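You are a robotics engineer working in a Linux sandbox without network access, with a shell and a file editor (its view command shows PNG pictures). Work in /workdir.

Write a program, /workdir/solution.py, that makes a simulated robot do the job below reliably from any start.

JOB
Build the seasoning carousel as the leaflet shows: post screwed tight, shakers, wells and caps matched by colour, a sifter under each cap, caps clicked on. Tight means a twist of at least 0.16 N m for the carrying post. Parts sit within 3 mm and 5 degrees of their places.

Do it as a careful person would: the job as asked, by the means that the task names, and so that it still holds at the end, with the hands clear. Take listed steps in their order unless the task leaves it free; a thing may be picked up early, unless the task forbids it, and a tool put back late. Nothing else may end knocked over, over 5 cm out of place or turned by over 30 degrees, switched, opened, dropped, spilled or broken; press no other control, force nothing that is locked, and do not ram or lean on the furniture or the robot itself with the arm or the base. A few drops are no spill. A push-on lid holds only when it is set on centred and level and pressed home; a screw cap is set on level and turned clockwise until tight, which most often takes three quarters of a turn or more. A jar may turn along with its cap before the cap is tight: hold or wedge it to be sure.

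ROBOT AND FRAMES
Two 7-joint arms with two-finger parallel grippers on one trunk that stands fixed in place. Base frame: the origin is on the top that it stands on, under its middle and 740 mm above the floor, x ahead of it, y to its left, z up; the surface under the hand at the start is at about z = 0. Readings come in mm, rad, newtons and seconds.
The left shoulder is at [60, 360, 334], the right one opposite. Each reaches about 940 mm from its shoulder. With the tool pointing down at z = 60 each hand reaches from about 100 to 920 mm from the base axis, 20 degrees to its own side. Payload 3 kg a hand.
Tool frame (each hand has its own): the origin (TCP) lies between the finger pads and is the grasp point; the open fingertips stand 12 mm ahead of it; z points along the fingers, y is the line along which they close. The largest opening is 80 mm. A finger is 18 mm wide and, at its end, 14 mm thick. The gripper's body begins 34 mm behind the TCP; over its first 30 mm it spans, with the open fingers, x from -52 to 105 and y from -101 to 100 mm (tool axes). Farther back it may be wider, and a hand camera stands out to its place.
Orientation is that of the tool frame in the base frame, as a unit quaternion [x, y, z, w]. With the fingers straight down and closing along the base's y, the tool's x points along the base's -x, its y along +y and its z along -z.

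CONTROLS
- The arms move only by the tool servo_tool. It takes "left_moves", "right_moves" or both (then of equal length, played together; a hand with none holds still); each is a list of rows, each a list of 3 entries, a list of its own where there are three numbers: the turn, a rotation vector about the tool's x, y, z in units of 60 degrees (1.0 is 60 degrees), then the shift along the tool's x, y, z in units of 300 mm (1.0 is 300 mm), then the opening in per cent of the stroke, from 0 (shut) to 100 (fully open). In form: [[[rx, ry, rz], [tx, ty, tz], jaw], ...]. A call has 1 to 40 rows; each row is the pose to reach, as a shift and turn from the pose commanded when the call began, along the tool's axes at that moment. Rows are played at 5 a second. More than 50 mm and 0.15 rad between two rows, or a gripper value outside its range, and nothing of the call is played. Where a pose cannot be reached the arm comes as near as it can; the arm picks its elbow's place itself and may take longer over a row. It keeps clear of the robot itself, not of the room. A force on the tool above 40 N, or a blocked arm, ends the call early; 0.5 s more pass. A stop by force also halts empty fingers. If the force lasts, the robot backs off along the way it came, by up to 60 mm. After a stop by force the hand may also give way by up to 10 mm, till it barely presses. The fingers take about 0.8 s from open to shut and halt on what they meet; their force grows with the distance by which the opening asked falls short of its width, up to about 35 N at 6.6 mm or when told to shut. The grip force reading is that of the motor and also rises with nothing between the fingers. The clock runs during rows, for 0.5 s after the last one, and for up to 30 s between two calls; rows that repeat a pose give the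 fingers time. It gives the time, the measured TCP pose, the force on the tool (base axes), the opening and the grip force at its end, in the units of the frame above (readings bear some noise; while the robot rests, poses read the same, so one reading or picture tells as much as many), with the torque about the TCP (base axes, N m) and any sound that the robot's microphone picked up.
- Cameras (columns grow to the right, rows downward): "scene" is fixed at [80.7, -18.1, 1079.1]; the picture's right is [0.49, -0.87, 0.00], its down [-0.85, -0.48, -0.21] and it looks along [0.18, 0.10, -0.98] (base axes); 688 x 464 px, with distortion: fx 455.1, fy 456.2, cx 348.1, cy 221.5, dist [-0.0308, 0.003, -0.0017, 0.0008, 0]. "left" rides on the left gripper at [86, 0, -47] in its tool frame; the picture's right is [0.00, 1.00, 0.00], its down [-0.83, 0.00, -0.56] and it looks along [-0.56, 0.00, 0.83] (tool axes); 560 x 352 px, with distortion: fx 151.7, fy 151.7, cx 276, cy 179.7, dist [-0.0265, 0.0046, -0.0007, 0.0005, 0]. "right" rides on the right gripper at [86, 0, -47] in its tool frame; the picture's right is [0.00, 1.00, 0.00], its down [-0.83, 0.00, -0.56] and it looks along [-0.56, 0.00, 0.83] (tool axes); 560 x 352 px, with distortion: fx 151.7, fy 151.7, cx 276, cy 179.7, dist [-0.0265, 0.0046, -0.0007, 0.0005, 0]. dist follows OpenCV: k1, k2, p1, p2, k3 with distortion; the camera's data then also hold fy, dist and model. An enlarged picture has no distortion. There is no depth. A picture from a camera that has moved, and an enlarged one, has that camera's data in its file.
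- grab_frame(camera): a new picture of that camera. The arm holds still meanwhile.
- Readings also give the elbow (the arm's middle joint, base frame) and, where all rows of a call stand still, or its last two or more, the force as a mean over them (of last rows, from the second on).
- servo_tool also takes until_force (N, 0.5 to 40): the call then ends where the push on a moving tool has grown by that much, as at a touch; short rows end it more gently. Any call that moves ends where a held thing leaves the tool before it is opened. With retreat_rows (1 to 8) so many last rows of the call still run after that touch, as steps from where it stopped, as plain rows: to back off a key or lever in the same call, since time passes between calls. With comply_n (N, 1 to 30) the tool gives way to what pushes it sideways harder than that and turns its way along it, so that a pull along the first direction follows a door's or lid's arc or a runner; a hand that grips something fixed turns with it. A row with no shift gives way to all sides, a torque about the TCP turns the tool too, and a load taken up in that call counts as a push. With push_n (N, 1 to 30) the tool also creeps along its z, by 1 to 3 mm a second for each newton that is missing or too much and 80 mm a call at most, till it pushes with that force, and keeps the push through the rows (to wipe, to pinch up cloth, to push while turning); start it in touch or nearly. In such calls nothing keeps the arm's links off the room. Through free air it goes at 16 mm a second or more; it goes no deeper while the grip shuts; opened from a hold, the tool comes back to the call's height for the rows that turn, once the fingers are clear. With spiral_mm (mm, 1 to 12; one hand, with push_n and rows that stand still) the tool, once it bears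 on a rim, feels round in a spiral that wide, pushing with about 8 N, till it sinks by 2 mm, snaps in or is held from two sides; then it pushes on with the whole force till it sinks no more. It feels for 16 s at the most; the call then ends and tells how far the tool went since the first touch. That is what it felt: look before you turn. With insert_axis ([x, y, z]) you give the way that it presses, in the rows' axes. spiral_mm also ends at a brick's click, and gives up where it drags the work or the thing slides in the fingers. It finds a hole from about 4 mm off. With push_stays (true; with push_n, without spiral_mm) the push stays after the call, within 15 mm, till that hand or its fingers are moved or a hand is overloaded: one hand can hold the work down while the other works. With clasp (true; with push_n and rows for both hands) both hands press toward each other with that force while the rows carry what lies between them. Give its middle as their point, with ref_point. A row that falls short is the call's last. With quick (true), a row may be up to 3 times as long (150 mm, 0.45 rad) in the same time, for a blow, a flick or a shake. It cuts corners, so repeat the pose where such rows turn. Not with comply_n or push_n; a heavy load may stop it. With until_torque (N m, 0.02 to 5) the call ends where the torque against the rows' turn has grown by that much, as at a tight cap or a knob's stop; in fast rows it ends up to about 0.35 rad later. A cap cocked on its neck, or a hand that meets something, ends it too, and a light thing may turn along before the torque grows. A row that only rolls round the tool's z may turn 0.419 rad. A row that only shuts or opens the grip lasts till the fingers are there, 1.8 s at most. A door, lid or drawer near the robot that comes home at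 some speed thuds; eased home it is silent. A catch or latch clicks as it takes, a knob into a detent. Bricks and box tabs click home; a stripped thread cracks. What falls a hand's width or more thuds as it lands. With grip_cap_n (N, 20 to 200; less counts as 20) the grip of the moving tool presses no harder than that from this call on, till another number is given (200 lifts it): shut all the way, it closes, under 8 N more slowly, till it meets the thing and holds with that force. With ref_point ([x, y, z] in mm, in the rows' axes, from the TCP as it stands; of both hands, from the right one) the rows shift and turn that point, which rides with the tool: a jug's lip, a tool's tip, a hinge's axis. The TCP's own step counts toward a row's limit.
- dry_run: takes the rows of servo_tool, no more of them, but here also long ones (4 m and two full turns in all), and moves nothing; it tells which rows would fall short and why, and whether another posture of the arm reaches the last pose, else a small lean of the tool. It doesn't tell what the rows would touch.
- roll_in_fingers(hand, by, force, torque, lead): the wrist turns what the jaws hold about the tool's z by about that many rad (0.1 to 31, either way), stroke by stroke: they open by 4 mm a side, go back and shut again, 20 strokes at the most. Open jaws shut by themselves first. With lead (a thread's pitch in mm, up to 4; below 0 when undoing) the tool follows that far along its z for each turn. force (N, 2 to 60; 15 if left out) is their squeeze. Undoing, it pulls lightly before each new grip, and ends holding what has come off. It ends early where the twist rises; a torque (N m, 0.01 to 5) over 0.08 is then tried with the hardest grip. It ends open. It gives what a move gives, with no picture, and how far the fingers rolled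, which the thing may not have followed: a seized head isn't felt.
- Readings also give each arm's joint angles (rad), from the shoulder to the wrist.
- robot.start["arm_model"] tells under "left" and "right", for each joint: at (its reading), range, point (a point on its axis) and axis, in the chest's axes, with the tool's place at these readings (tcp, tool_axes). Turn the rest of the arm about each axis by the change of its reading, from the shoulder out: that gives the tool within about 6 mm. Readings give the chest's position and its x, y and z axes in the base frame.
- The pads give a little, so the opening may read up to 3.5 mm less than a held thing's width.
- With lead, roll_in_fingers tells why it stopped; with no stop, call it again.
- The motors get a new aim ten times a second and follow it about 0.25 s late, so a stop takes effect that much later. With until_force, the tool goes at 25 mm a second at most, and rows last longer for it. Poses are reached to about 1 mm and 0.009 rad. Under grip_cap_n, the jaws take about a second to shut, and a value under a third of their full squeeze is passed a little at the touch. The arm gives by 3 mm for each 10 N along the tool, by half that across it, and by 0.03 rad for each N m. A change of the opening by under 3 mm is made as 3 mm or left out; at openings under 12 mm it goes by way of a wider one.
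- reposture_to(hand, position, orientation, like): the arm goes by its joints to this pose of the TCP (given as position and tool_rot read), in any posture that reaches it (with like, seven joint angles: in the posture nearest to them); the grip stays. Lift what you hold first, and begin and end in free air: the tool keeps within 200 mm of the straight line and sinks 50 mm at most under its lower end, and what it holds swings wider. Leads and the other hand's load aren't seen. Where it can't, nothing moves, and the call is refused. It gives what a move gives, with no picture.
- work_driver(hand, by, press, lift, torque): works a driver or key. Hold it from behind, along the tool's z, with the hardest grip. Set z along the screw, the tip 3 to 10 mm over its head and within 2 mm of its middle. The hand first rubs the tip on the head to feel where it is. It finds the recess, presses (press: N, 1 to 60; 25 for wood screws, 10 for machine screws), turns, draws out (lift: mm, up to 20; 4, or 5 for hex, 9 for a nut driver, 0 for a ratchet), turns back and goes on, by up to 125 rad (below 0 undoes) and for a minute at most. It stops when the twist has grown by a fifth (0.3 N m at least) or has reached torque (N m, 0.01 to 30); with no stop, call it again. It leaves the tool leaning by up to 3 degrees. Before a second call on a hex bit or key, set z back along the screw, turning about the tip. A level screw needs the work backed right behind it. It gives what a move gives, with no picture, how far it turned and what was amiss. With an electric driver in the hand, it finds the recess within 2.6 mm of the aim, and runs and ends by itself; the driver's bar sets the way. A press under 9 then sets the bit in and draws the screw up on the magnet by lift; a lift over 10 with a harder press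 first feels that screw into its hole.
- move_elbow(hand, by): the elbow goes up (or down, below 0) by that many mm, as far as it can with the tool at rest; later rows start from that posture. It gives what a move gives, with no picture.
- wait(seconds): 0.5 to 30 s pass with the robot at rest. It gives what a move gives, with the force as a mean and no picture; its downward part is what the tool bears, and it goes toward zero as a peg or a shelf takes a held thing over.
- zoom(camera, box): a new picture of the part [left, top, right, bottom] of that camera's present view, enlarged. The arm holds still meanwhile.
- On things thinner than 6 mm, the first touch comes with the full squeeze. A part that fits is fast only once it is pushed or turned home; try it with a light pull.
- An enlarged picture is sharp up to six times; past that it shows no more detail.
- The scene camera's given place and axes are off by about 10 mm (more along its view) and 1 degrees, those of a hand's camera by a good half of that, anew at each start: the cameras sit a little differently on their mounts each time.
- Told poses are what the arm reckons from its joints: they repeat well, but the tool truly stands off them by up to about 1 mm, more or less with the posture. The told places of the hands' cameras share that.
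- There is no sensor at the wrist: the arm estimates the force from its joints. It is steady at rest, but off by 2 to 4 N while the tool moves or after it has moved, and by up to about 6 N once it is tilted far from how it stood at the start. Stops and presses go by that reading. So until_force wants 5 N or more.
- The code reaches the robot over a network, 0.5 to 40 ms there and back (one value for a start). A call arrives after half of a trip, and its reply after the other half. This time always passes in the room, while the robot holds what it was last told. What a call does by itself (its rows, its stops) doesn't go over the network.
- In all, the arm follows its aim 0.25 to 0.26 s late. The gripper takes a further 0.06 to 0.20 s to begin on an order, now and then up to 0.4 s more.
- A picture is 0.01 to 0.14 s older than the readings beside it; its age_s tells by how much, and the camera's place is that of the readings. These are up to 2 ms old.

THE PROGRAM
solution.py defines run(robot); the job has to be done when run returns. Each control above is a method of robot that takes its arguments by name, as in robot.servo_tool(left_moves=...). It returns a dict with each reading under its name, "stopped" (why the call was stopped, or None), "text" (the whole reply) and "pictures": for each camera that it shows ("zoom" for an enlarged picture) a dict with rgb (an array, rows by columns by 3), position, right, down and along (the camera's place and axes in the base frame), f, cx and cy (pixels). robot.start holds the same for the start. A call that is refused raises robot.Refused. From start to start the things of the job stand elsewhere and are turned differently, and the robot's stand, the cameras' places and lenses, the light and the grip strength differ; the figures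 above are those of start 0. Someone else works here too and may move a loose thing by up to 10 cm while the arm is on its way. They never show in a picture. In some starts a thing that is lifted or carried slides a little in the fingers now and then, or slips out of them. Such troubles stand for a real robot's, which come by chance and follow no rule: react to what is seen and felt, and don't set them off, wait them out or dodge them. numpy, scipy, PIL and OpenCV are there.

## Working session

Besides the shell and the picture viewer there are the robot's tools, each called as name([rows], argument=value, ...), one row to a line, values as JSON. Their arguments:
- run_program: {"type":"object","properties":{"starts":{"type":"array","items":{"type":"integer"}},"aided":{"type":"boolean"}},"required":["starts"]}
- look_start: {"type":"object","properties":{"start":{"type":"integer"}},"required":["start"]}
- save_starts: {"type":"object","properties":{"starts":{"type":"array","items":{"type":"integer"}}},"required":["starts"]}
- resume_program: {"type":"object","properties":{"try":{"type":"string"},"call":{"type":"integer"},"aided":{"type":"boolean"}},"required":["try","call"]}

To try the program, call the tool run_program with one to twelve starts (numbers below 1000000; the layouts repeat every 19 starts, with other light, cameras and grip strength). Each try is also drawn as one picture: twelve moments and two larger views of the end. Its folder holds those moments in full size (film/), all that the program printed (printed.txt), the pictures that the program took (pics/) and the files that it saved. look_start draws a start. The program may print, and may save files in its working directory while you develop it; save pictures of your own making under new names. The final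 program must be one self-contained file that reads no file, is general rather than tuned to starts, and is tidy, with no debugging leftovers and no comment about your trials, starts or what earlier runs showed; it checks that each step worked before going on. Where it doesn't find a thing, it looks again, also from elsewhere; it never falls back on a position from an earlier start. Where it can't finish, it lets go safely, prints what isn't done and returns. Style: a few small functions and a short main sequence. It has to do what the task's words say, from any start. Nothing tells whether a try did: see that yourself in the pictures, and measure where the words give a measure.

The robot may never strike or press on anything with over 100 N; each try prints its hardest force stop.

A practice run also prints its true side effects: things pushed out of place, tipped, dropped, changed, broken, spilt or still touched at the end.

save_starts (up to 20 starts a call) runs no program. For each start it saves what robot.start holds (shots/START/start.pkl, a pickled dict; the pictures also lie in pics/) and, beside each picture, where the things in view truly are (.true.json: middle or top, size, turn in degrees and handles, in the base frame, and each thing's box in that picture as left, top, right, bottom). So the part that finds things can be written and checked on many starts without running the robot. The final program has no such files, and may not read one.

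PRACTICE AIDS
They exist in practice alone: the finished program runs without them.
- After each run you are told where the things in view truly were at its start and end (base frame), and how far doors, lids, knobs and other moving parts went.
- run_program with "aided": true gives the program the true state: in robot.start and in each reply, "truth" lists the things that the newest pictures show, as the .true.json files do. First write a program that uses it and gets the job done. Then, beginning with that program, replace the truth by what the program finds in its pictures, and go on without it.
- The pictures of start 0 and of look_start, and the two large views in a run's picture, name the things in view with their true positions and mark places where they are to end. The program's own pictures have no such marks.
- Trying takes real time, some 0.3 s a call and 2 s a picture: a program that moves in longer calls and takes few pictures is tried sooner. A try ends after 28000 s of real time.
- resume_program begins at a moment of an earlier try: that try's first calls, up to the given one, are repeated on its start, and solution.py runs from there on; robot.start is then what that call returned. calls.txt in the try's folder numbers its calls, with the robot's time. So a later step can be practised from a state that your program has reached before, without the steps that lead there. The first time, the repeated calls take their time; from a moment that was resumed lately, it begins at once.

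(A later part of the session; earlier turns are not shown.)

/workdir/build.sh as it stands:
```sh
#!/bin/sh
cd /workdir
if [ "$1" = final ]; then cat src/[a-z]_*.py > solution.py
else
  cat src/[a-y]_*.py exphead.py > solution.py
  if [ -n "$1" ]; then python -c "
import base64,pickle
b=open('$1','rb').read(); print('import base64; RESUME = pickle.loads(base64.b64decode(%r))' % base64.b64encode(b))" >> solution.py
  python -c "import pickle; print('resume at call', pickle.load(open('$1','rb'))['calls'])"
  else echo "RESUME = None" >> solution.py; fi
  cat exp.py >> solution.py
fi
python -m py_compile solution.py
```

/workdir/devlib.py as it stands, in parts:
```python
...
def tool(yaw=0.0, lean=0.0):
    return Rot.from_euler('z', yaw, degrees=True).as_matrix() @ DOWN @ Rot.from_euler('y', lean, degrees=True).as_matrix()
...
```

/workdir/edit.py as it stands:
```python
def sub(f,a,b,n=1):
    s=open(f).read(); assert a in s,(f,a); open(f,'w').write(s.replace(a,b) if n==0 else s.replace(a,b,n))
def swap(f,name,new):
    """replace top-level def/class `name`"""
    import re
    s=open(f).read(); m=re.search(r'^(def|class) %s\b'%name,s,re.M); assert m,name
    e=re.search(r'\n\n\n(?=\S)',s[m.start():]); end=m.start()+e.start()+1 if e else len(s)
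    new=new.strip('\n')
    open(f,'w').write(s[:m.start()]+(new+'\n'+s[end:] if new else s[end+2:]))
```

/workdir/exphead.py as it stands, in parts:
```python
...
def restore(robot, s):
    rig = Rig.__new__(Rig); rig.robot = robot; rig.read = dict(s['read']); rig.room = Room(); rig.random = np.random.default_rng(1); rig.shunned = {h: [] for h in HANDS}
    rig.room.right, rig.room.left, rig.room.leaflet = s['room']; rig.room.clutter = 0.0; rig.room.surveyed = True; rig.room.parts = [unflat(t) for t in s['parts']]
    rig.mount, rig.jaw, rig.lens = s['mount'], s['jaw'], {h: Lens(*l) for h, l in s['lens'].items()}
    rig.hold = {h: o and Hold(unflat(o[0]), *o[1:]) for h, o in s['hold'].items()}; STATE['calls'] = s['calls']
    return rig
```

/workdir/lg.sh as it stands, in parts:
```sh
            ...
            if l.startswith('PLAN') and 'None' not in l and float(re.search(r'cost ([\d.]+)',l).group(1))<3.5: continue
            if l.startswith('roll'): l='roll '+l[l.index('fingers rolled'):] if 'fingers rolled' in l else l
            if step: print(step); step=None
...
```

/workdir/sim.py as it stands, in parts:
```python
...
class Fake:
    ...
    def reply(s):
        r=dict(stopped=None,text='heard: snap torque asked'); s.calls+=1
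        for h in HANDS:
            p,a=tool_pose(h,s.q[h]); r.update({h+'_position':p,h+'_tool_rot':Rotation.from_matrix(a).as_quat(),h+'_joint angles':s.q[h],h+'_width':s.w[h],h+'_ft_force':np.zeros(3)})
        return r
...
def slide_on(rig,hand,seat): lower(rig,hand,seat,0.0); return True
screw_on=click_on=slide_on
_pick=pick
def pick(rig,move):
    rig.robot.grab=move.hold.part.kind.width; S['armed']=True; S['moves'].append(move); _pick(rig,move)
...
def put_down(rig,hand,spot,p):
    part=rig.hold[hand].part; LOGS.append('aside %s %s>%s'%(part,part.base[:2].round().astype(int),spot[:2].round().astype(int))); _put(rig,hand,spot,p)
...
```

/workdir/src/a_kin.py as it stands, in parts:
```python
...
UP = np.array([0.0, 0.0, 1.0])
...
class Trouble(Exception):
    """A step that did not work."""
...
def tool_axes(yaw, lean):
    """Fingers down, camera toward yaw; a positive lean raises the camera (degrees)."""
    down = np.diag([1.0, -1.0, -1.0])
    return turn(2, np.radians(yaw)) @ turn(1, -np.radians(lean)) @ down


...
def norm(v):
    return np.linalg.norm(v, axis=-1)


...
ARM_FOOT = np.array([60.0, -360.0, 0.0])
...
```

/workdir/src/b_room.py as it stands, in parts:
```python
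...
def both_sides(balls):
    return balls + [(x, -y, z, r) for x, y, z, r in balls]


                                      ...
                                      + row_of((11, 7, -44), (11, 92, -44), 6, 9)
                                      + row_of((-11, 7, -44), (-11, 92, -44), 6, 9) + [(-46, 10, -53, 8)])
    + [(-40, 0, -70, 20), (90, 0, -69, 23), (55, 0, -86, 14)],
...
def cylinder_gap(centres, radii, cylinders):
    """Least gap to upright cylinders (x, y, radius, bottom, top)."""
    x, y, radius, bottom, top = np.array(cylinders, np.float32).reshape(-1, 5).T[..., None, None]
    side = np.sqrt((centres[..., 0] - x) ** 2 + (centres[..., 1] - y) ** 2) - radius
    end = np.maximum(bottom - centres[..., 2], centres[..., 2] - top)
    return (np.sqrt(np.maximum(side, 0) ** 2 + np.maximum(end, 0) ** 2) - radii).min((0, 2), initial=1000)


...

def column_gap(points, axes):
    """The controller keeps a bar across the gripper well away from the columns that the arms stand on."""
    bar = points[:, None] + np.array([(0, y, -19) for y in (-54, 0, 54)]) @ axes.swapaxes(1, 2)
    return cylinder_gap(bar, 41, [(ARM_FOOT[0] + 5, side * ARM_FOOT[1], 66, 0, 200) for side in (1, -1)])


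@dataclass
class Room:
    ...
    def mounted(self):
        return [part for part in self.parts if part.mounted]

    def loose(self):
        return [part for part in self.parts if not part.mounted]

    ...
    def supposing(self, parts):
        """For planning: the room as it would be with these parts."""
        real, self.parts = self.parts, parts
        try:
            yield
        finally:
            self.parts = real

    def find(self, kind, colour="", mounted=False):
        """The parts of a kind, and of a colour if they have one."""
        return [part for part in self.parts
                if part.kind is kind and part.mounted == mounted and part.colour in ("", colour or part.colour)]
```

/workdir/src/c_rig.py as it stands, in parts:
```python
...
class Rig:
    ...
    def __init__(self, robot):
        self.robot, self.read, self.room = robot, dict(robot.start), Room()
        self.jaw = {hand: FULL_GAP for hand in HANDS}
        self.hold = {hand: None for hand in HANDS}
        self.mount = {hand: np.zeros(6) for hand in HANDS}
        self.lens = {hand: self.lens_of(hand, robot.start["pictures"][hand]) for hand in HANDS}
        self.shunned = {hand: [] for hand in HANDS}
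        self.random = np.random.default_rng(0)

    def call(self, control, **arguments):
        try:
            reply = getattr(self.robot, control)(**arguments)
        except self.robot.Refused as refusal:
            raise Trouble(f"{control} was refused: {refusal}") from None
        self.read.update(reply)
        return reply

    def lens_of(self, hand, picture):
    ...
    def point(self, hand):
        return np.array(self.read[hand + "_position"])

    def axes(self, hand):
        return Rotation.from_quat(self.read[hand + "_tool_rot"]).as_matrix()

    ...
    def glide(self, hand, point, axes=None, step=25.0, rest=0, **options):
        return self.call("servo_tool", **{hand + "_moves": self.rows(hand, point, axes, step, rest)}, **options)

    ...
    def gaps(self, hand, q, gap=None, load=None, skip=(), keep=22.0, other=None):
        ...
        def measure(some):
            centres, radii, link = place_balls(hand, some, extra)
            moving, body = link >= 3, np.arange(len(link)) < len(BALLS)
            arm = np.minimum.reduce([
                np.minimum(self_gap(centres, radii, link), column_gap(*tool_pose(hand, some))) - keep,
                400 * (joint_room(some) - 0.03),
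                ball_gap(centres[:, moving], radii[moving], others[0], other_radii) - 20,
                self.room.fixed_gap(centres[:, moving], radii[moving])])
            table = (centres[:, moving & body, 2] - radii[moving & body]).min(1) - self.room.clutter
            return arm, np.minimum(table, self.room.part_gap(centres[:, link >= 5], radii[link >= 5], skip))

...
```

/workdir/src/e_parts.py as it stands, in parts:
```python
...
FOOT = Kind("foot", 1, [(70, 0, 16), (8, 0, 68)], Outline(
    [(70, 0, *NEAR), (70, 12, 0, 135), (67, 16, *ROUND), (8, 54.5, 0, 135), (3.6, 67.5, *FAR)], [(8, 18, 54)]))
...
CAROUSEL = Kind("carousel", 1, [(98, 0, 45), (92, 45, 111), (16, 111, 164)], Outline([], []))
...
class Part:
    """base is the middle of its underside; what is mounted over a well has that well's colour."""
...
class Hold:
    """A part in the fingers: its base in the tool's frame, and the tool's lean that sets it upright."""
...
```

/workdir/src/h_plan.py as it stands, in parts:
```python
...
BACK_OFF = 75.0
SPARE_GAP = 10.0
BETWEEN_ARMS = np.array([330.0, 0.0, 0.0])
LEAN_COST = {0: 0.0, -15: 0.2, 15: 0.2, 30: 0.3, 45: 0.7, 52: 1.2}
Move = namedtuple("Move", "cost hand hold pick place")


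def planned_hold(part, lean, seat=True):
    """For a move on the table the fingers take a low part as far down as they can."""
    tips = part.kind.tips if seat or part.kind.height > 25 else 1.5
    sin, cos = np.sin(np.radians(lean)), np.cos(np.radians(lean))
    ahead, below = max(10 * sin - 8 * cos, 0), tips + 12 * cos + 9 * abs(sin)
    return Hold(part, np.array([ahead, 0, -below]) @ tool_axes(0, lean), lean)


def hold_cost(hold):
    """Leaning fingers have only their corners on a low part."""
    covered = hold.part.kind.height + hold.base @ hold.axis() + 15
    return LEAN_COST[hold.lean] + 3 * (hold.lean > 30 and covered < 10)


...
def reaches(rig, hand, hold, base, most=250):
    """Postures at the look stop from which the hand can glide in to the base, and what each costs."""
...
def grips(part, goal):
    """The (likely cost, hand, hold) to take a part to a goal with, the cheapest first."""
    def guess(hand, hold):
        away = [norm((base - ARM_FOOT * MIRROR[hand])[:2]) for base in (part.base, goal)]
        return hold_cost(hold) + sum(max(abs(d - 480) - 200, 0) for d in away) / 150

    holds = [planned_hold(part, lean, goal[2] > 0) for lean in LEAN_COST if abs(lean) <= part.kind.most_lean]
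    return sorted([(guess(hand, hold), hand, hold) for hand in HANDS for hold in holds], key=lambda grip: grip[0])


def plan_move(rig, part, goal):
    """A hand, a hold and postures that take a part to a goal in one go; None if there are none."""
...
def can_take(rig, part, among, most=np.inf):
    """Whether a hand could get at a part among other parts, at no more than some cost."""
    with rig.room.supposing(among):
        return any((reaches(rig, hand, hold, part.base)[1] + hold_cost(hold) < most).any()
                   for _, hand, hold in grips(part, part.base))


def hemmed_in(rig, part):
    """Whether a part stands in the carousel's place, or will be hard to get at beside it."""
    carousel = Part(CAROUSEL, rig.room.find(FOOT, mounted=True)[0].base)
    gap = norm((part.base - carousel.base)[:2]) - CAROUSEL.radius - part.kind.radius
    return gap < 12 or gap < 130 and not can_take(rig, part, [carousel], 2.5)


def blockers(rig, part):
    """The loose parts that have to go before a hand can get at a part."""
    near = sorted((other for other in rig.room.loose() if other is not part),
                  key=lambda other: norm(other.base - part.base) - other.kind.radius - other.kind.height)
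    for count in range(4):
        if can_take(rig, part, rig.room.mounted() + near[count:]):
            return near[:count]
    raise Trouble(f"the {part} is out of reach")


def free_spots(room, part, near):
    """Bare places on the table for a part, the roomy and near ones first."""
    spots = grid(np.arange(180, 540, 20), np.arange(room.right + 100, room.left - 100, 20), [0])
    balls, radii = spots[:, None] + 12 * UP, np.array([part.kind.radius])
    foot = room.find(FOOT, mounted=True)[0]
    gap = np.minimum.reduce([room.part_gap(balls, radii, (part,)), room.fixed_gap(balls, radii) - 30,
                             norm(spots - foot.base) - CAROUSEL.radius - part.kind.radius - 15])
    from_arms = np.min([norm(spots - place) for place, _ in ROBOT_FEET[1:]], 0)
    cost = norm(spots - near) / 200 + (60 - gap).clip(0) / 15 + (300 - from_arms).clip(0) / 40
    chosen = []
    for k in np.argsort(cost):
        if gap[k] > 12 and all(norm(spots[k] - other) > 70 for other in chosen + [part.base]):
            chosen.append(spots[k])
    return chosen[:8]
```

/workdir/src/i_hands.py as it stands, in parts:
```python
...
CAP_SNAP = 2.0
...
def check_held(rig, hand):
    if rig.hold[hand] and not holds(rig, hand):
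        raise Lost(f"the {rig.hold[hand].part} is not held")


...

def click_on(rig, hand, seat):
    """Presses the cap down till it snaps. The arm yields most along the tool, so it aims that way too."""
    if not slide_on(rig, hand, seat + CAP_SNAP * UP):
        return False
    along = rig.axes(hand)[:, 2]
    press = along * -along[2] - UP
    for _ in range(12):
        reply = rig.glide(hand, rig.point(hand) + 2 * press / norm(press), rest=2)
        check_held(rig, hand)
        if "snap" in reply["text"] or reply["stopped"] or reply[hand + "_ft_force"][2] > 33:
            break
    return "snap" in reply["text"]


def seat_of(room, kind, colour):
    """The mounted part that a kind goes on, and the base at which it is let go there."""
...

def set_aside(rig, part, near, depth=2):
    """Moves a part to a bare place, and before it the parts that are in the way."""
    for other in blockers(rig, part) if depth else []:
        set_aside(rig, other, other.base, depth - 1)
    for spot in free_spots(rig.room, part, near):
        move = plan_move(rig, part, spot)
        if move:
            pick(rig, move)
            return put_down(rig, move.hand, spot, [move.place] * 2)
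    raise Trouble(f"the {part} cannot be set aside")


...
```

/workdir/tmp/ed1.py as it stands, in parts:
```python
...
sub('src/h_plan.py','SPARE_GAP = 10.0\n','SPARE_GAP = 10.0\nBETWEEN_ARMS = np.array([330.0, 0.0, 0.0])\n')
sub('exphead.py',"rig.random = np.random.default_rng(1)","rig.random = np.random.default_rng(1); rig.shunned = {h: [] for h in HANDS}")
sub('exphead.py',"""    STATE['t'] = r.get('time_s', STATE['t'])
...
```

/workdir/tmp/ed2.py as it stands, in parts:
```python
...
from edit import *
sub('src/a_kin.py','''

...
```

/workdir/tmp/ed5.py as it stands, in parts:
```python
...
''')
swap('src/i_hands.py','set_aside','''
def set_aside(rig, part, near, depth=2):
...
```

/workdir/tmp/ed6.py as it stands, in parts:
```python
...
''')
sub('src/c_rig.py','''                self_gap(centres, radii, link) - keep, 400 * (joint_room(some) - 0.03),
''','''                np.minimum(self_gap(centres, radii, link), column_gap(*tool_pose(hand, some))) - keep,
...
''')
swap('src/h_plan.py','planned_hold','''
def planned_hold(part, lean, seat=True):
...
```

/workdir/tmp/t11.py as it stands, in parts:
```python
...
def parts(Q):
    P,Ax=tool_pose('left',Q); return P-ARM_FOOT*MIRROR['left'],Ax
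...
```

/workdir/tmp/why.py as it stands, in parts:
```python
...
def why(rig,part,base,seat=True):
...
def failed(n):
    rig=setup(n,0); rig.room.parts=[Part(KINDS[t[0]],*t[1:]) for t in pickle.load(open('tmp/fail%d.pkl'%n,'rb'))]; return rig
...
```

```bash
cd /workdir && cp exp_full.py exp.py && cat > tmp/ed.py <<'E'
import sys; sys.path[:0]=['.']
from edit import *
A,H,I,C='src/a_kin.py','src/h_plan.py','src/i_hands.py','src/c_rig.py'
sub(A,'[(-46, 10, -53, 8)]','[(-46, 10, -51.5, 8)]')
swap(A,'column_gap','''
def column_gap(points, axes):
    """The controller keeps a rough hull of the gripper well away from the feet of the arms."""
    hull = np.array(both_sides([(0, 47, 0, 20), (0, 86, -53, 25)]) + [(89, 0, -64, 23), (-5, 0, -47, 52)])
    columns = [(ARM_FOOT[0], side * ARM_FOOT[1], 87, 0, 200) for side in (1, -1)]
    return cylinder_gap(points[:, None] + hull[:, :3] @ axes.swapaxes(1, 2), hull[:, 3], columns)
''')
sub(H,'''LEAN_COST = {0: 0.0, -15: 0.2, 15: 0.2, 30: 0.3, 45: 0.7, 52: 1.2}
''','''# For each lean of the fingers: its cost, the least height of the fingertips, and how far the part is ahead of the tool.
Lean = namedtuple("Lean", "cost tips ahead")
LEANS = {0: Lean(0.0, 1.5, 0), -15: Lean(0.2, 1.5, 0), 15: Lean(0.2, 1.5, 0), 30: Lean(0.3, 1.5, 0),
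         45: Lean(0.7, 1.5, 2), 52: Lean(1.2, 1.5, 4), 57: Lean(2.2, 6.7, 10)}
''')
swap(H,'planned_hold','''
def planned_hold(part, lean, seat=True):
    """For a move on the table the fingers take a low part as far down as they can."""
    tips = part.kind.tips if seat or part.kind.height > 25 else LEANS[lean].tips
    below = tips + 12 * np.cos(np.radians(lean)) + 9 * abs(np.sin(np.radians(lean)))
    return Hold(part, np.array([LEANS[lean].ahead, 0, -below]) @ tool_axes(0, lean), lean)
''')
sub(H,'LEAN_COST[hold.lean]','LEANS[hold.lean].cost')
sub(H,'''    holds = [planned_hold(part, lean, goal[2] > 0) for lean in LEAN_COST if abs(lean) <= part.kind.most_lean]
''','''    seat = goal[2] > 0
    holds = [planned_hold(part, lean, seat) for lean in LEANS if abs(lean) <= min(part.kind.most_lean, 52 if seat else 90)]
''')
sub(C,'''        self.shunned = {hand''','''        self.snaps = 0
        self.shunned = {hand''')
sub(C,'''        self.read.update(reply)
''','''        self.read.update(reply)
        self.snaps += "snap" in reply["text"]
''')
swap(I,'click_on','''
def click_on(rig, hand, seat):
    """Presses the cap down till it snaps. The arm yields most along the tool, so it aims that way too."""
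    snaps = rig.snaps
    if not slide_on(rig, hand, seat + CAP_SNAP * UP):
        return False
    along = rig.axes(hand)[:, 2]
    press = along * -along[2] - UP
    for _ in range(12):
        if rig.snaps > snaps or rig.read[hand + "_ft_force"][2] > 29:
            break
        rig.glide(hand, rig.point(hand) + 1.5 * press / norm(press), rest=2)
        check_held(rig, hand)
    return rig.snaps > snaps
''')
sub('exphead.py','rig.shunned = {h','rig.snaps = 0; rig.shunned = {h')
sub('sim.py',"text='heard: snap torque asked'","text='torque asked'")
E
python tmp/ed.py; sed -n '/^def glide_gaps/,/^def glide_in/p' src/h_plan.py | head -3; (timeout 500 python sim.py 0 5 1 17 & timeout 500 python sim.py 0 11 6 10; wait) | sed 's/array//g; s/  */ /g; s/\[ /[/g' | cut -c1-400
```

```text
def glide_gaps(rig, hand, hold, q, load=NO_LOAD, keep=14.0):
    """The least gaps along runs of postures (n by steps by 7), with the fingers open round the part."""
    gaps = rig.gaps(hand, q.reshape(-1, 7), hold.part.kind.width + SPARE_GAP, load, (hold.part,), keep, PARKED)
5 ok 327 calls 74s cap2.3 sha2.5 sif6.5 | aside sifter [160 231]>[360 -204]; aside sifter [127 449]>[340 -4]
11 ok 374 calls 86s bea2.4 sha2.6 sif6.4 | aside red shaker [309 305]>[280 -72]; aside red cap [306 307]>[320 -172]; aside sifter [186 263]>[300 8]; aside sifter [117 459]>[340 -12]
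1 ok 330 calls 61s bea2.7 cap2.8 cap4.2 | aside yellow cap [181 -323]>[440 152]; aside sifter [299 -87]>[480 252]
6 ok 337 calls 70s sif2.6 cap3.3 sif5.9 | aside red shaker [349 148]>[420 332]; aside sifter [110 54]>[220 -128]; aside sifter [170 321]>[400 -128]
17 ok 343 calls 53s bea2.4 sif2.6 cap6.7 | aside sifter [183 -51]>[320 100]; aside sifter [101 59]>[340 80]; aside blue cap [143 -443]>[360 80]
10 ok 372 calls 79s sif3.0 sha3.6 sif3.6 | aside red shaker [302 322]>[240 -20]; aside sifter [160 296]>[340 -180]; aside sifter [181 379]>[340 0]; aside sifter [141 451]>[340 0]Traceback (most recent call last):
  File "/workdir/tmp/ed.py", line 4, in <module>
    sub(A,'[(-46, 10, -53, 8)]','[(-46, 10, -51.5, 8)]')
    ~~~^^^^^^^^^^^^^^^^^^^^^^^^^^^^^^^^^^^^^^^^^^^^^^^^^
  File "/workdir/edit.py", line 2, in sub
    s=open(f).read(); assert a in s,(f,a); open(f,'w').write(s.replace(a,b) if n==0 else s.replace(a,b,n))
                             ^^^^^^
AssertionError: ('src/a_kin.py', '[(-46, 10, -53, 8)]')
```

```bash
cd /workdir && sed -i "s#'src/a_kin.py'#'src/b_room.py'#" tmp/ed.py && python tmp/ed.py && (timeout 500 python sim.py 0 5 1 17 & timeout 500 python sim.py 0 11 6 10; wait) | sed 's/array//g; s/  */ /g; s/\[ /[/g' | cut -c1-400
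```

```text
5 ok 333 calls 68s cap3.2 sha4.5 sif11.5 | aside yellow cap [164 159]>[360 -224]; aside sifter [160 231]>[180 -24]; aside sifter [127 449]>[320 -4]
11 ok 405 calls 76s bea2.4 sha2.5 sif11.5 | aside red shaker [309 305]>[280 -72]; aside red cap [306 307]>[320 -172]; aside sifter [186 263]>[300 8]; aside sifter [154 566]>[260 588]; aside sifter [117 459]>[340 -12]
1 ok 359 calls 68s bea2.7 cap6.8 cap8.4 | aside yellow cap [181 -323]>[440 152]; aside sifter [299 -87]>[480 252]; aside green cap [114 -462]>[340 -8]
6 ok 362 calls 79s sif2.6 cap7.0 sif10.9 | aside red shaker [349 148]>[420 332]; aside sifter [110 54]>[220 -128]; aside sifter [170 321]>[400 -128]; aside blue cap [109 -243]>[380 -148]
10 FAIL turntable [([435., -29.])] 30 calls 24s sha1.1 bea2.1 | aside red shaker [302 322]>[240 -20]; !! the sifter is out of reach
17 ok 365 calls 73s sif2.7 cap6.4 cap8.4 | aside yellow cap [188 -234]>[320 -520]; aside red cap [189 -317]>[520 -460]; aside sifter [183 -51]>[320 100]; aside sifter [101 59]>[420 60]; aside blue cap [143 -443]>[360 80]
```

```bash
cd /workdir && python tmp/why.py 10 160 296; python - <<'E'
import sys; sys.path[:0]=['.','tmp']
from why import *
rig=failed(10); print([(str(p),p.base[:2].round().tolist()) for p in rig.room.parts], rig.room.leaflet)
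p=min(rig.room.loose(),key=lambda p:norm(p.base[:2]-[160,296])); rig.room.parts=rig.room.mounted()+[p]; why(rig,p,p.base,False)
E
```

```text
sifter [160. 296.   0.]
left -15 yaw 330.0 arm -27 parts 20 self 5 col -27 other 366 fixed 150 joint 0.09 good 0 reach 0 9.0
left 0 yaw 112.5 arm -37 parts 41 self -27 col -37 other 360 fixed 132 joint 0.02 good 0 reach 0 9.0
left 15 yaw 97.5 arm -36 parts 45 self -3 col -36 other 291 fixed 73 joint 0.10 good 0 reach 0 9.0
left 30 yaw 195.0 arm -31 parts 21 self -1 col -31 other 483 fixed 89 joint 0.10 good 0 reach 0 9.0
left 45 yaw 180.0 arm -18 parts 12 self -9 col -18 other 473 fixed 133 joint 0.11 good 0 reach 0 9.0
left 52 yaw 127.5 arm -6 parts 3 self 21 col -6 other 236 fixed 13 joint 0.19 good 0 reach 0 9.0
left 57 yaw 157.5 arm 9 parts 2 self 34 col 9 other 306 fixed 52 joint 0.26 good 24 reach 24 3.1
right -15 yaw 330.0 arm -27 parts 20 self 17 col -27 other -7 fixed 99 joint 0.25 good 0 reach 0 9.0
right 0 yaw 187.5 arm -37 parts 25 self 35 col -37 other -32 fixed -23 joint 0.89 good 0 reach 0 9.0
right 15 yaw 97.5 arm -36 parts 45 self 49 col -36 other -17 fixed 48 joint 0.46 good 0 reach 0 9.0
right 30 yaw 195.0 arm -31 parts 21 self 27 col -31 other -14 fixed 135 joint 0.27 good 0 reach 0 9.0
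right 45 yaw 180.0 arm -18 parts 12 self 35 col -18 other -1 fixed 133 joint 0.38 good 0 reach 0 9.0
right 52 yaw 127.5 arm -6 parts 3 self 17 col -6 other 13 fixed 51 joint 0.10 good 0 reach 0 9.0
right 57 yaw 157.5 arm 9 parts 2 self 55 col 9 other 29 fixed 47 joint 0.80 good 15 reach 13 3.0
[('foot', [300.0, 190.0]), ('turntable', [435.0, -29.0]), ('yellow cap', [115.0, 169.0]), ('red cap', [140.0, 27.0]), ('green cap', [140.0, -72.0]), ('blue cap', [223.0, -178.0]), ('sifter', [181.0, 379.0]), ('sifter', [160.0, 296.0]), ('black cap', [195.0, -257.0]), ('sifter', [122.0, 535.0]), ('sifter', [213.0, 613.0]), ('sifter', [141.0, 451.0]), ('black shaker', [312.0, 590.0]), ('green shaker', [305.0, 394.0]), ('blue shaker', [311.0, 464.0]), ('yellow shaker', [431.0, 653.0]), ('post', [510.0, -184.0]), ('bearing', [300.0, 190.0]), ('red shaker', [240.0, -20.0])] (np.float64(472.1393236378442), np.float64(373.7420417736683), np.float64(-0.23999999999999955), 460.0)
left -15 yaw 330.0 arm -27 parts 20 self 5 col -27 other 366 fixed 150 joint 0.09 good 0 reach 0 9.0
left 0 yaw 112.5 arm -37 parts 48 self -27 col -37 other 360 fixed 132 joint 0.02 good 0 reach 0 9.0
left 15 yaw 97.5 arm -36 parts 45 self -3 col -36 other 291 fixed 73 joint 0.10 good 0 reach 0 9.0
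left 30 yaw 195.0 arm -31 parts 29 self -1 col -31 other 483 fixed 89 joint 0.10 good 0 reach 0 9.0
left 45 yaw 180.0 arm -18 parts 12 self -9 col -18 other 473 fixed 133 joint 0.11 good 0 reach 0 9.0
left 52 yaw 127.5 arm -6 parts 3 self 21 col -6 other 236 fixed 13 joint 0.19 good 0 reach 0 9.0
left 57 yaw 157.5 arm 9 parts 2 self 34 col 9 other 306 fixed 52 joint 0.26 good 24 reach 24 3.1
right -15 yaw 330.0 arm -27 parts 20 self 17 col -27 other -7 fixed 99 joint 0.25 good 0 reach 0 9.0
right 0 yaw 187.5 arm -37 parts 48 self 35 col -37 other -32 fixed -23 joint 0.89 good 0 reach 0 9.0
right 15 yaw 97.5 arm -36 parts 45 self 49 col -36 other -17 fixed 48 joint 0.46 good 0 reach 0 9.0
right 30 yaw 195.0 arm -31 parts 29 self 27 col -31 other -14 fixed 135 joint 0.27 good 0 reach 0 9.0
right 45 yaw 180.0 arm -18 parts 12 self 35 col -18 other -1 fixed 133 joint 0.38 good 0 reach 0 9.0
right 52 yaw 127.5 arm -6 parts 3 self 17 col -6 other 13 fixed 51 joint 0.10 good 0 reach 0 9.0
right 57 yaw 157.5 arm 9 parts 2 self 55 col 9 other 29 fixed 47 joint 0.80 good 15 reach 13 3.0
```

```bash
cd /workdir && cat > tmp/ed.py <<'E'
import sys; sys.path[:0]=['.']
from edit import *
H='src/h_plan.py'
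swap(H,'blockers','''
def blockers(rig, part):
    """The loose parts that have to go before a hand can get at a part."""
    if can_take(rig, part, rig.room.parts):
        return []
    near = [other for other in rig.room.loose() if other is not part and norm(other.base - part.base) < 330]
    staying = [other for other in rig.room.parts if other not in near]
    if not can_take(rig, part, staying):
        raise Trouble(f"the {part} is out of reach")
    for other in sorted(near, key=lambda other: -norm(other.base - part.base)):
        if can_take(rig, part, staying + [other]):
            staying.append(other)
    return [other for other in near if other not in staying]
''')
E
python tmp/ed.py; ./build.sh; (timeout 500 python sim.py 0 10 & timeout 500 python sim.py 1 10; wait) | sed 's/array//g; s/  */ /g; s/\[ /[/g' | cut -c1-500
```

```text
10 FAIL turntable [([435., -29.])] 92 calls 83s sha1.1 sha1.3 bea2.1 | aside red shaker [302 322]>[240 -20]; aside green shaker [305 394]>[380 520]; aside blue shaker [311 464]>[340 400]; !! the sifter cannot be set aside; aside blue shaker [340 400]>[280 480]; aside blue shaker [280 480]>[340 420]; MOVED blue shaker [282. 386.]
10 FAIL turntable [([435., -29.])] 102 calls 87s sha1.3 sha1.3 bea2.1 | aside red shaker [302 322]>[240 -20]; aside green shaker [305 394]>[380 520]; aside blue shaker [311 464]>[340 400]; !! the sifter cannot be set aside; aside blue shaker [340 400]>[280 480]; aside blue shaker [280 480]>[340 420]; aside blue shaker [340 420]>[280 480]
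```

```bash
cd /workdir && cat > tmp/ed.py <<'E'
import sys; sys.path[:0]=['.']
from edit import *
H,I='src/h_plan.py','src/i_hands.py'
swap(H,'can_take','''
def take_costs(rig, part, among):
    """For one grip after the other, what it costs to get at a part among other parts."""
    for _, hand, hold in grips(part, part.base):
        with rig.room.supposing(among):
            cost = reaches(rig, hand, hold, part.base)[1]
        yield cost.min(initial=np.inf) + hold_cost(hold)


def can_take(rig, part, among, most=np.inf):
    return any(cost < most for cost in take_costs(rig, part, among))
''')
swap(H,'hemmed_in','''
def hemmed_in(rig, part):
    """Whether a part stands in the carousel's place, or will be much harder to get at beside it."""
    carousel = Part(CAROUSEL, rig.room.find(FOOT, mounted=True)[0].base)
    gap = norm((part.base - carousel.base)[:2]) - CAROUSEL.radius - part.kind.radius
    if gap < 12 or gap > 150 or can_take(rig, part, [carousel], 2.5):
        return gap < 12
    return not can_take(rig, part, [carousel], min(take_costs(rig, part, [])) + 1)
''')
sub(H,'norm(other.base - part.base) < 330]','norm(other.base - part.base) < ELBOW_ROOM]')
sub(H,'SPARE_GAP = 10.0\n','SPARE_GAP = 10.0\nELBOW_ROOM = 330.0\n')
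sub(H,'''def free_spots(room, part, near):
    """Bare places on the table for a part, the roomy and near ones first."""''','''def free_spots(room, part, near, clear_of=()):
    """Bare places on the table for a part, the roomy and near ones first, out of the way to some others."""''')
sub(H,'''    chosen = []
''','''    cost += sum((ELBOW_ROOM - norm(spots - other.base)).clip(0) / 20 for other in clear_of)
    chosen = []
''')
swap(I,'set_aside','''
def set_aside(rig, part, near, clear_of=()):
    """Moves a part to a bare place, and before it the parts that are in the way."""
    for other in blockers(rig, part) if len(clear_of) < 2 else []:
        set_aside(rig, other, other.base, (*clear_of, part))
    for spot in free_spots(rig.room, part, near, clear_of):
        move = plan_move(rig, part, spot)
        if move:
            pick(rig, move)
            return put_down(rig, move.hand, spot, [move.place] * 2)
    raise Trouble(f"the {part} cannot be set aside")
''')
E
python tmp/ed.py; ./build.sh; (timeout 500 python sim.py 0 10 & timeout 500 python sim.py 1 10; wait) | sed 's/array//g; s/  */ /g; s/\[ /[/g' | cut -c1-500
```

```text
10 ok 379 calls 86s sif10.8 sif10.9 sif11.0 | aside red shaker [302 322]>[240 -20]; aside sifter [160 296]>[340 -180]; aside sifter [181 379]>[340 0]; aside sifter [141 451]>[340 0]
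10 ok 405 calls 113s sif10.7 sif11.0 sif11.0 | aside red shaker [302 322]>[240 -20]; aside sifter [160 296]>[340 -180]; MOVED blue shaker [375. 516.]; MOVED black shaker [329. 509.]; aside sifter [181 379]>[340 0]; aside sifter [141 451]>[340 0]; aside sifter [122 535]>[340 0]; MOVED black cap [135. -190.]
```

run_program(starts=[1,5,10,6], aided=true)

```text
start 1: the program ran to its end; ended at 1340 s after 821 calls; force stops 0; side effects: none; picture: runs/027_start1/film.png
truly, at the start (base frame, mm): thrust bearing middle [301.0, -636.0, 5.0], turned -70.0 degrees; turntable middle [380.0, -425.0, 15.0], turned -70.0 degrees; salt shaker middle [406.0, 31.0, 34.0], turned -76.0 degrees; sifter middle [300.0, -86.0, 8.0], turned -66.0 degrees; sugar shaker middle [361.0, 238.0, 34.0], turned -125.0 degrees; sifter middle [178.0, -30.0, 8.0], turned -106.0 degrees; chilli shaker middle [402.0, -73.0, 34.0], turned -110.0 degrees; sifter middle [133.0, 64.0, 8.0], turned -81.0 degrees; pepper shaker middle [286.0, 82.0, 34.0], turned -97.0 degrees; sifter middle [287.0, 151.0, 8.0], turned -94.0 degrees; cumin shaker middle [328.0, 8.0, 34.0], turned -117.0 degrees; sifter middle [152.0, 190.0, 8.0], turned -68.0 degrees; carrying post middle [372.0, -633.0, 54.0], turned -79.0 degrees; shaker cap middle [157.0, -567.0, 11.0], turned -90.0 degrees; shaker cap middle [181.0, -323.0, 11.0], turned -111.0 degrees; shaker cap middle [211.0, -417.0, 11.0], turned -114.0 degrees
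truly, at the end (base frame, mm): turntable middle [300.0, -211.0, 40.0], turned -51.0 degrees; salt shaker middle [250.0, -254.0, 67.0], turned -141.0 degrees; sugar shaker middle [324.0, -273.0, 67.0], turned -115.0 degrees; chilli shaker middle [367.0, -207.0, 67.0], turned -114.0 degrees; pepper shaker middle [319.0, -146.0, 67.0], turned 20.0 degrees; cumin shaker middle [244.0, -175.0, 67.0], turned -107.0 degrees; carrying post middle [300.0, -210.0, 110.0], turned -79.0 degrees; shaker cap middle [250.0, -254.0, 101.0], turned -52.0 degrees; shaker cap middle [324.0, -273.0, 101.0], turned -139.0 degrees; shaker cap middle [367.0, -207.0, 101.0], turned -135.0 degrees; shaker cap middle [319.0, -146.0, 101.0], turned 14.0 degrees; shaker cap middle [244.0, -175.0, 101.0], turned 177.0 degrees
done

start 5: the program ran to its end; ended at 1227 s after 756 calls; force stops 0; side effects: none; picture: runs/027_start5/film.png
truly, at the start (base frame, mm): thrust bearing middle [327.0, -239.0, 5.0], turned -108.0 degrees; turntable middle [380.0, -25.0, 15.0], turned -70.0 degrees; salt shaker middle [396.0, 498.0, 34.0], turned -93.0 degrees; sifter middle [162.0, 233.0, 8.0], turned -92.0 degrees; sugar shaker middle [386.0, 609.0, 34.0], turned -86.0 degrees; sifter middle [290.0, 360.0, 8.0], turned -117.0 degrees; chilli shaker middle [380.0, 318.0, 34.0], turned -87.0 degrees; sifter middle [128.0, 448.0, 8.0], turned -80.0 degrees; pepper shaker middle [314.0, 528.0, 34.0], turned -100.0 degrees; sifter middle [235.0, 469.0, 8.0], turned -56.0 degrees; cumin shaker middle [428.0, 403.0, 34.0], turned -96.0 degrees; sifter middle [264.0, 636.0, 8.0], turned -102.0 degrees; carrying post middle [493.0, -201.0, 54.0], turned -92.0 degrees; shaker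 cap middle [110.0, -140.0, 11.0], turned -83.0 degrees; shaker cap middle [165.0, 160.0, 11.0], turned -76.0 degrees; shaker cap middle [216.0, 58.0, 11.0], turned -88.0 degrees
truly, at the end (base frame, mm): turntable middle [300.0, 189.0, 40.0], turned -54.0 degrees; salt shaker middle [246.0, 149.0, 67.0], turned 144.0 degrees; sugar shaker middle [320.0, 125.0, 67.0], turned -144.0 degrees; sifter middle [246.0, 149.0, 101.0], turned -106.0 degrees; chilli shaker middle [368.0, 190.0, 67.0], turned -49.0 degrees; pepper shaker middle [322.0, 254.0, 67.0], turned -136.0 degrees; cumin shaker middle [246.0, 228.0, 67.0], turned 125.0 degrees; carrying post middle [300.0, 190.0, 110.0], turned -60.0 degrees; shaker cap middle [246.0, 149.0, 101.0], turned -173.0 degrees; shaker cap middle [320.0, 125.0, 101.0], turned -37.0 degrees; shaker cap middle [368.0, 190.0, 101.0], turned -89.0 degrees; shaker cap middle [322.0, 254.0, 101.0], turned -117.0 degrees; shaker cap middle [246.0, 228.0, 101.0], turned 85.0 degrees
done

start 10: the program ran to its end; ended at 1416 s after 848 calls; force stops 0; side effects: none; picture: runs/027_start10/film.png
truly, at the start (base frame, mm): thrust bearing middle [338.0, -195.0, 5.0], turned -98.0 degrees; turntable middle [437.0, -29.0, 15.0], turned -92.0 degrees; salt shaker middle [312.0, 465.0, 34.0], turned -102.0 degrees; sifter middle [163.0, 297.0, 8.0], turned -98.0 degrees; sugar shaker middle [434.0, 655.0, 34.0], turned -126.0 degrees; sifter middle [183.0, 379.0, 8.0], turned -87.0 degrees; chilli shaker middle [303.0, 324.0, 34.0], turned -96.0 degrees; sifter middle [143.0, 452.0, 8.0], turned -101.0 degrees; pepper shaker middle [313.0, 589.0, 34.0], turned -112.0 degrees; sifter middle [125.0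, 535.0, 8.0], turned -61.0 degrees; cumin shaker middle [307.0, 395.0, 34.0], turned -105.0 degrees; sifter middle [216.0, 613.0, 8.0], turned -81.0 degrees; carrying post middle [511.0, -185.0, 54.0], turned -111.0 degrees; shaker cap middle [224.0, -178.0, 11.0], turned -80.0 degrees; shaker cap middle [116.0, 169.0, 11.0], turned -116.0 degrees; shaker cap middle [142.0, 27.0, 11.0], turned -88.0 degrees
truly, at the end (base frame, mm): thrust bearing middle [301.0, 190.0, 21.0], turned -174.0 degrees; turntable middle [301.0, 190.0, 40.0], turned -62.0 degrees; salt shaker middle [242.0, 158.0, 67.0], turned 130.0 degrees; sugar shaker middle [312.0, 124.0, 67.0], turned 161.0 degrees; chilli shaker middle [366.0, 181.0, 67.0], turned -35.0 degrees; pepper shaker middle [330.0, 250.0, 67.0], turned 173.0 degrees; cumin shaker middle [253.0, 236.0, 67.0], turned 68.0 degrees; sifter middle [254.0, 236.0, 101.0], turned -171.0 degrees; carrying post middle [301.0, 190.0, 110.0], turned -79.0 degrees; shaker cap middle [242.0, 158.0, 101.0], turned -179.0 degrees; shaker cap middle [312.0, 124.0, 101.0], turned -124.0 degrees; shaker cap middle [366.0, 181.0, 101.0], turned -75.0 degrees; shaker cap middle [330.0, 250.0, 101.0], turned -137.0 degrees; shaker cap middle [253.0, 236.0, 101.0], turned 163.0 degrees
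done

start 6: the program ran to its end; ended at 1310 s after 813 calls; force stops 0; side effects: none; picture: runs/027_start6/film.png
truly, at the start (base frame, mm): thrust bearing middle [302.0, -376.0, 5.0], turned -103.0 degrees; turntable middle [396.0, -184.0, 15.0], turned -76.0 degrees; salt shaker middle [398.0, 229.0, 34.0], turned -113.0 degrees; sifter middle [112.0, 55.0, 8.0], turned -109.0 degrees; sugar shaker middle [373.0, 473.0, 34.0], turned -98.0 degrees; sifter middle [181.0, 203.0, 8.0], turned -109.0 degrees; chilli shaker middle [350.0, 149.0, 34.0], turned -87.0 degrees; sifter middle [173.0, 321.0, 8.0], turned -109.0 degrees; pepper shaker middle [320.0, 352.0, 34.0], turned -87.0 degrees; sifter middle [291.0, 420.0, 8.0], turned -72.0 degrees; cumin shaker middle [302.0, 282.0, 34.0], turned -77.0 degrees; sifter middle [267.0, 487.0, 8.0], turned -70.0 degrees; carrying post middle [535.0, -348.0, 54.0], turned -65.0 degrees; shaker cap middle [110.0, -243.0, 11.0], turned -58.0 degrees; shaker cap middle [138.0, -65.0, 11.0], turned -92.0 degrees; shaker cap middle [125.0, -136.0, 11.0], turned -94.0 degrees
truly, at the end (base frame, mm): turntable middle [301.0, 39.0, 40.0], turned -69.0 degrees; salt shaker middle [239.0, 16.0, 67.0], turned -85.0 degrees; sugar shaker middle [304.0, -28.0, 67.0], turned 164.0 degrees; chilli shaker middle [366.0, 23.0, 67.0], turned -124.0 degrees; pepper shaker middle [338.0, 96.0, 67.0], turned -95.0 degrees; cumin shaker middle [258.0, 90.0, 67.0], turned 110.0 degrees; carrying post middle [300.0, 40.0, 110.0], turned -13.0 degrees; shaker cap middle [239.0, 16.0, 101.0], turned -140.0 degrees; shaker cap middle [304.0, -28.0, 101.0], turned -100.0 degrees; shaker cap middle [366.0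, 23.0, 101.0], turned -86.0 degrees; shaker cap middle [338.0, 96.0, 101.0], turned -118.0 degrees; shaker cap middle [258.0, 90.0, 101.0], turned -39.0 degrees
done
```

```bash
cd /workdir; python - <<'E'
from edit import *
sub('lg.sh',"            if l.startswith('roll')","            if l.startswith('servo_tool') and l.endswith('heard: snap') and ' {} ' in l: l='snap '+re.search(r'F \\[[^]]*\\]',l).group(0)\n            l=re.sub(r'T \\[[^]]*\\] ','',l)\n            if l.startswith('servo_tool') and re.search(r'w [\\d.]+ stops so far: \\d+, the hardest at \\d+ N$',l): continue\n            if l.startswith('roll')")
E
./lg.sh 027 200
```

```text
== 027_start1
86 STEP 0 bearing
102 SURVEY 18
130 STEP 1 turntable
131 PLAN yellow cap [181. -323. 0.] -> [440. 152. 0.] left 52 cost 6.8 1.6s
190 !! locate turntable [380.52 -424.94 0.] q 0.04 #19
191 !! fit_part the turntable is not where it was
209 SURVEY 17
233 STEP 2 post
255 lower [-0.5 0.1 4.8] w 32.0
256 roll fingers rolled: 16.232 | strokes: 6
257 roll fingers rolled: 8.587 | strokes: 5 | stopped: the twist at the wrist rose to the torque asked for
360 STEP 6 shaker black
384 hold black shaker [-0. -0.5 -2.9 -4.] at [315.9 -129.1 143.4] q 0.52 #59 TRUE (0.3 0.4 -0.3) tilt 0
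578 STEP 13 cap blue
579 PLAN blue cap [159. -567. 0.] -> [248. -250. 88.] right 52 cost 4.7 2.9s
638 snap F [-0.7 0.1 20.3]
644 STEP 14 cap yellow
675 snap F [-2.8 3. 18.]
681 STEP 15 cap red
708 snap F [3.4 1.6 16.3]
714 STEP 16 cap black
743 snap F [-1. 0.7 11.7]
749 STEP 17 cap green
750 PLAN green cap [114. -461. 0.] -> [320. -8. 0.] right 57 cost 8.4 0.8s
764 hold green cap [-0. 0. -4.5 0.] at [113.1 -461.4 -4.3] q 0.78 #139 TRUE (85.1 -234.2 89.2) tilt 0
771 hold green cap [-0. 0. -4.5 0.] at [382.3 -0.1 67.2] q 0.80 #140 TRUE (42.4 205.0 18.3) tilt 0
773 lower [0.2 -0.1 -4.2] w 48.8
812 snap F [-3.3 3.4 19.9]
821 DONE
== 027_start10
86 STEP 0 bearing
103 SURVEY 18
130 STEP 1 turntable
154 PLAN sifter [160. 296. 0.] -> [340. -180. 0.] right 57 cost 11.0 1.0s
162 !! locate sifter [161.87 297.38 0.] q 0.05 #14
163 !! fit_part the sifter is not where it was
180 SURVEY 17
191 hold sifter [0.9 -1. 4.6 -5.] at [146.1 211.5 4.4] q 0.35 #17 TRUE (0.3 -0.2 0.6) tilt 0
227 hold turntable [0. 0. 0. 0.] at [298.8 190.4 25.2] q 0.33 #24 TRUE (-0.4 -0.2 -0.2) tilt 0
232 STEP 2 post
252 lower [0.2 -0.3 6.3] w 31.4
253 roll fingers rolled: 20.246 | strokes: 7
254 roll fingers rolled: 4.643 | strokes: 4 | stopped: the twist at the wrist rose to the torque asked for
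389 STEP 7 shaker green
394 !! fit_part no clear way for the right arm
420 hold green shaker [3.2 0. -3.2 -7.] at [250.6 240.3 30.] q 0.57 #67 TRUE (0.6 0.1 -0.2) tilt 0
425 STEP 8 sifter blue
426 PLAN sifter [181. 379. 0.] -> [340. 0. 0.] left 57 cost 10.8 0.9s
443 hold sifter [-0. 0. -2.5 0.] at [182.5 379.6 -2.7] q 0.91 #71 TRUE (-0.6 -0.2 0.7) tilt 0
517 STEP 10 sifter red
518 PLAN sifter [141. 452. 0.] -> [340. 0. 0.] left 57 cost 10.9 1.3s
532 hold sifter [-0. 0. -3. 0.] at [142.9 451.8 -2.6] q 0.89 #90 TRUE (-0.2 -0.2 0.1) tilt 0
571 lower [1.7 0.5 -0.8] w 39.2
613 STEP 12 sifter green
614 PLAN sifter [213. 614. 0.] -> [251. 236. 93.] left 15 cost 3.6 1.9s
643 STEP 13 cap blue
666 lower [-0.1 -0.5 9.1] w 49.0
669 servo_tool left {'push_n': 8, 'spiral_mm': 3, } [239.6 157.9 110.9] F [-0.7 -0.2 4.8] w 49.0 the left tool went since the first touch: [-0.7, 0.9, -1.5]
676 snap F [-1.4 0.2 13.7]
682 STEP 14 cap yellow
715 snap F [-0.1 -3.4 18.4]
721 STEP 15 cap red
756 snap F [3.9 0.7 18.6]
762 STEP 16 cap black
793 snap F [1.1 1.1 8.]
799 STEP 17 cap green
821 REFUSED reposture_to was refused: it found no way there; nothing moved
838 snap F [-3.1 1.3 13.3]
848 DONE
== 027_start5
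86 STEP 0 bearing
103 SURVEY 18
181 STEP 2 post
201 lower [-0.8 -0.1 5.] w 31.8
202 roll fingers rolled: 20.246 | strokes: 7
203 roll fingers rolled: 4.643 | strokes: 4 | stopped: the twist at the wrist rose to the torque asked for
246 STEP 4 shaker yellow
252 loc yellow shaker [386.3 608.9 0.1] d [2.3 3.9 0.1] q 0.58 #34
303 STEP 6 shaker black
326 hold black shaker [0. 0. 0. 0.] at [322.5 252.4 32.7] q 0.32 #53 TRUE (1.6 0.7 0.3) tilt 0
331 STEP 7 shaker green
361 hold green shaker [-0.5 0. -9. 0.] at [247.7 229.9 24.] q 0.35 #60 TRUE (-0.5 -0.5 0.0) tilt 0
395 STEP 9 sifter yellow
416 hold sifter [-0. -0.5 2. 0.] at [351.5 103.4 180.1] q 0.81 #73 TRUE (-0.6 -0.5 0.4) tilt 0
425 STEP 10 sifter red
445 loc red shaker [367.6 187.8 33.1] d [-1.5 4.4 0.1] q 0.65 #79
456 STEP 11 sifter black
457 PLAN sifter [128. 449. 0.] -> [340. -4. 0.] left 57 cost 11.6 0.7s
476 hold sifter [1. 0. -3. 0.] at [297.2 -46.6 58.] q 0.86 #86 TRUE (1.3 0.5 0.5) tilt 0
493 !! locate sifter [341.06 -4.13 -0.] q 0.03 #89
494 !! fit_part the sifter is not where it was
512 SURVEY 7
540 STEP 12 sifter green
541 PLAN sifter [264. 636. 0.] -> [248. 230. 93.] left 15 cost 3.8 2.7s
565 hold sifter [0. 0. 0. 0.] at [247.2 228.3 93.5] q 0.27 #102 TRUE (-0.6 0.4 0.0) tilt 0
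570 STEP 13 cap blue
600 snap F [-1.6 0.6 16.8]
606 STEP 14 cap yellow
640 snap F [3.1 -3.8 19.1]
646 STEP 15 cap red
664 loc red sifter [368. 190.9 93.2] d [0.6 4.7 0.2] q 0.89 #121
673 snap F [-0.5 0.9 9.7]
679 STEP 16 cap black
709 snap F [0.5 2.2 16.9]
715 STEP 17 cap green
748 snap F [-4.1 3.1 14.3]
756 DONE
== 027_start6
87 STEP 0 bearing
103 SURVEY 18
119 loc foot [299.6 40. 0.1] d [0.2 -0.1 0.1] q 0.34 #4
130 STEP 1 turntable
166 hold sifter [-1. -0.5 -3. 0.] at [112.6 55.7 -2.2] q 0.92 #15 TRUE (-0.3 0.1 -0.3) tilt 0
171 hold sifter [-1.8 -0.5 -4. 1.] at [272.6 -113.1 68.8] q 0.85 #16 TRUE (-0.1 -0.1 -0.2) tilt 0
202 STEP 2 post
209 loc post [534.5 -347.6 0.] d [3.5 1.4 0.] q 0.60 #24
225 lower [-0.3 0.4 4.9] w 31.8
226 roll fingers rolled: 16.406 | strokes: 6
227 roll fingers rolled: 8.587 | strokes: 5 | stopped: the twist at the wrist rose to the torque asked for
268 STEP 4 shaker yellow
282 !! locate yellow shaker [372.05 472.44 0.] q 0.05 #40
283 !! fit_part the yellow shaker is not where it was
300 SURVEY 14
306 loc yellow shaker [412.8 440.7 -0.] d [4.8 0.7 -0.] q 0.62 #41
486 STEP 10 sifter red
487 PLAN sifter [170. 321. 0.] -> [400. -128. 0.] right 57 cost 10.9 1.1s
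499 hold sifter [3.1 0. -4.5 -2.] at [169.9 322.6 -4.4] q 0.82 #85 TRUE (1.8 0.1 0.4) tilt 0
507 hold sifter [2.8 0. -6. -1.] at [455.1 -150.1 55.] q 0.74 #86 TRUE (2.1 -0.4 0.5) tilt 1
599 STEP 13 cap blue
600 PLAN blue cap [108. -243. 0.] -> [237. 16. 88.] left 52 cost 5.3 1.7s
600 PLAN blue cap [108. -243. 0.] -> [360. -148. 0.] right 52 cost 7.0 2.2s
654 snap F [-2.8 -1.7 20.1]
660 STEP 14 cap yellow
693 snap F [-1.4 -3.4 17.3]
699 STEP 15 cap red
726 snap F [0.8 -0.2 16.2]
732 STEP 16 cap black
765 snap F [2.8 2.5 16.1]
771 STEP 17 cap green
797 hold green cap [-0. 0. -2.5 2.] at [226.1 112.4 181.7] q 0.87 #146 TRUE (58.0 -76.5 -94.8) tilt 0
799 lower [-0.6 0.5 -2.5] w 48.8
804 snap F [-3.5 6.5 18.6]
813 DONE
```

```bash
cd /workdir && cat > tmp/slides.py <<'E'
import sys,glob,re
import numpy as np
for d in sorted(sum([glob.glob('/workdir/runs/%s*'%r) for r in sys.argv[1:]],[])):
    ref=None; isref=False; out=[]; n=0
    for l in open(d+'/log.txt'):
        if l.split()[2:3]==['ref']: isref=True; continue
        if 'left the tool' in l or 'thud' in l or 'not held' in l: out.append(' '.join(l.split()[:1])+' SLIP')
        m=re.search(r'hold (.*?) \[.*#(\d+) TRUE \((.*)\) tilt (\d+)',l)
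        if not m: continue
        v=np.array(m.group(3).split(),float); t=int(m.group(4))
        if abs(v).max()>25: v=None
        if isref: ref=v; isref=False; continue
        n+=1
        if v is not None and (np.abs(v-(ref if ref is not None else 0)).max()>2 or t>2): out.append('%s #%s %s ref %s tilt %d'%(m.group(1),m.group(2),v,ref,t))
    print(d.split('/')[-1],n,out)
E
python tmp/slides.py 021 022 024 027
```

```text
021_start2 7 []
021_start3 17 ['post #20 [-0.9 -0.2 -0.9] ref [ 1.3  0.  -0.1] tilt 0']
021_start4 5 []
021_start5 16 []
021_start6 17 []
021_start7 16 []
022_start0 0 []
022_start10 0 []
022_start11 0 []
022_start12 0 []
022_start13 0 []
022_start14 0 []
022_start15 0 []
022_start16 0 []
022_start17 0 []
022_start18 0 []
022_start8 0 []
022_start9 0 []
024_start1 2 []
024_start2 48 ['green cap #139 [0.5 0.6 3.4] ref None tilt 2']
027_start1 40 []
027_start10 41 ['blue cap #119 [-0.3 -0.1 -0.7] ref [-1.   0.3 -0.8] tilt 5']
027_start5 38 []
027_start6 40 []
```

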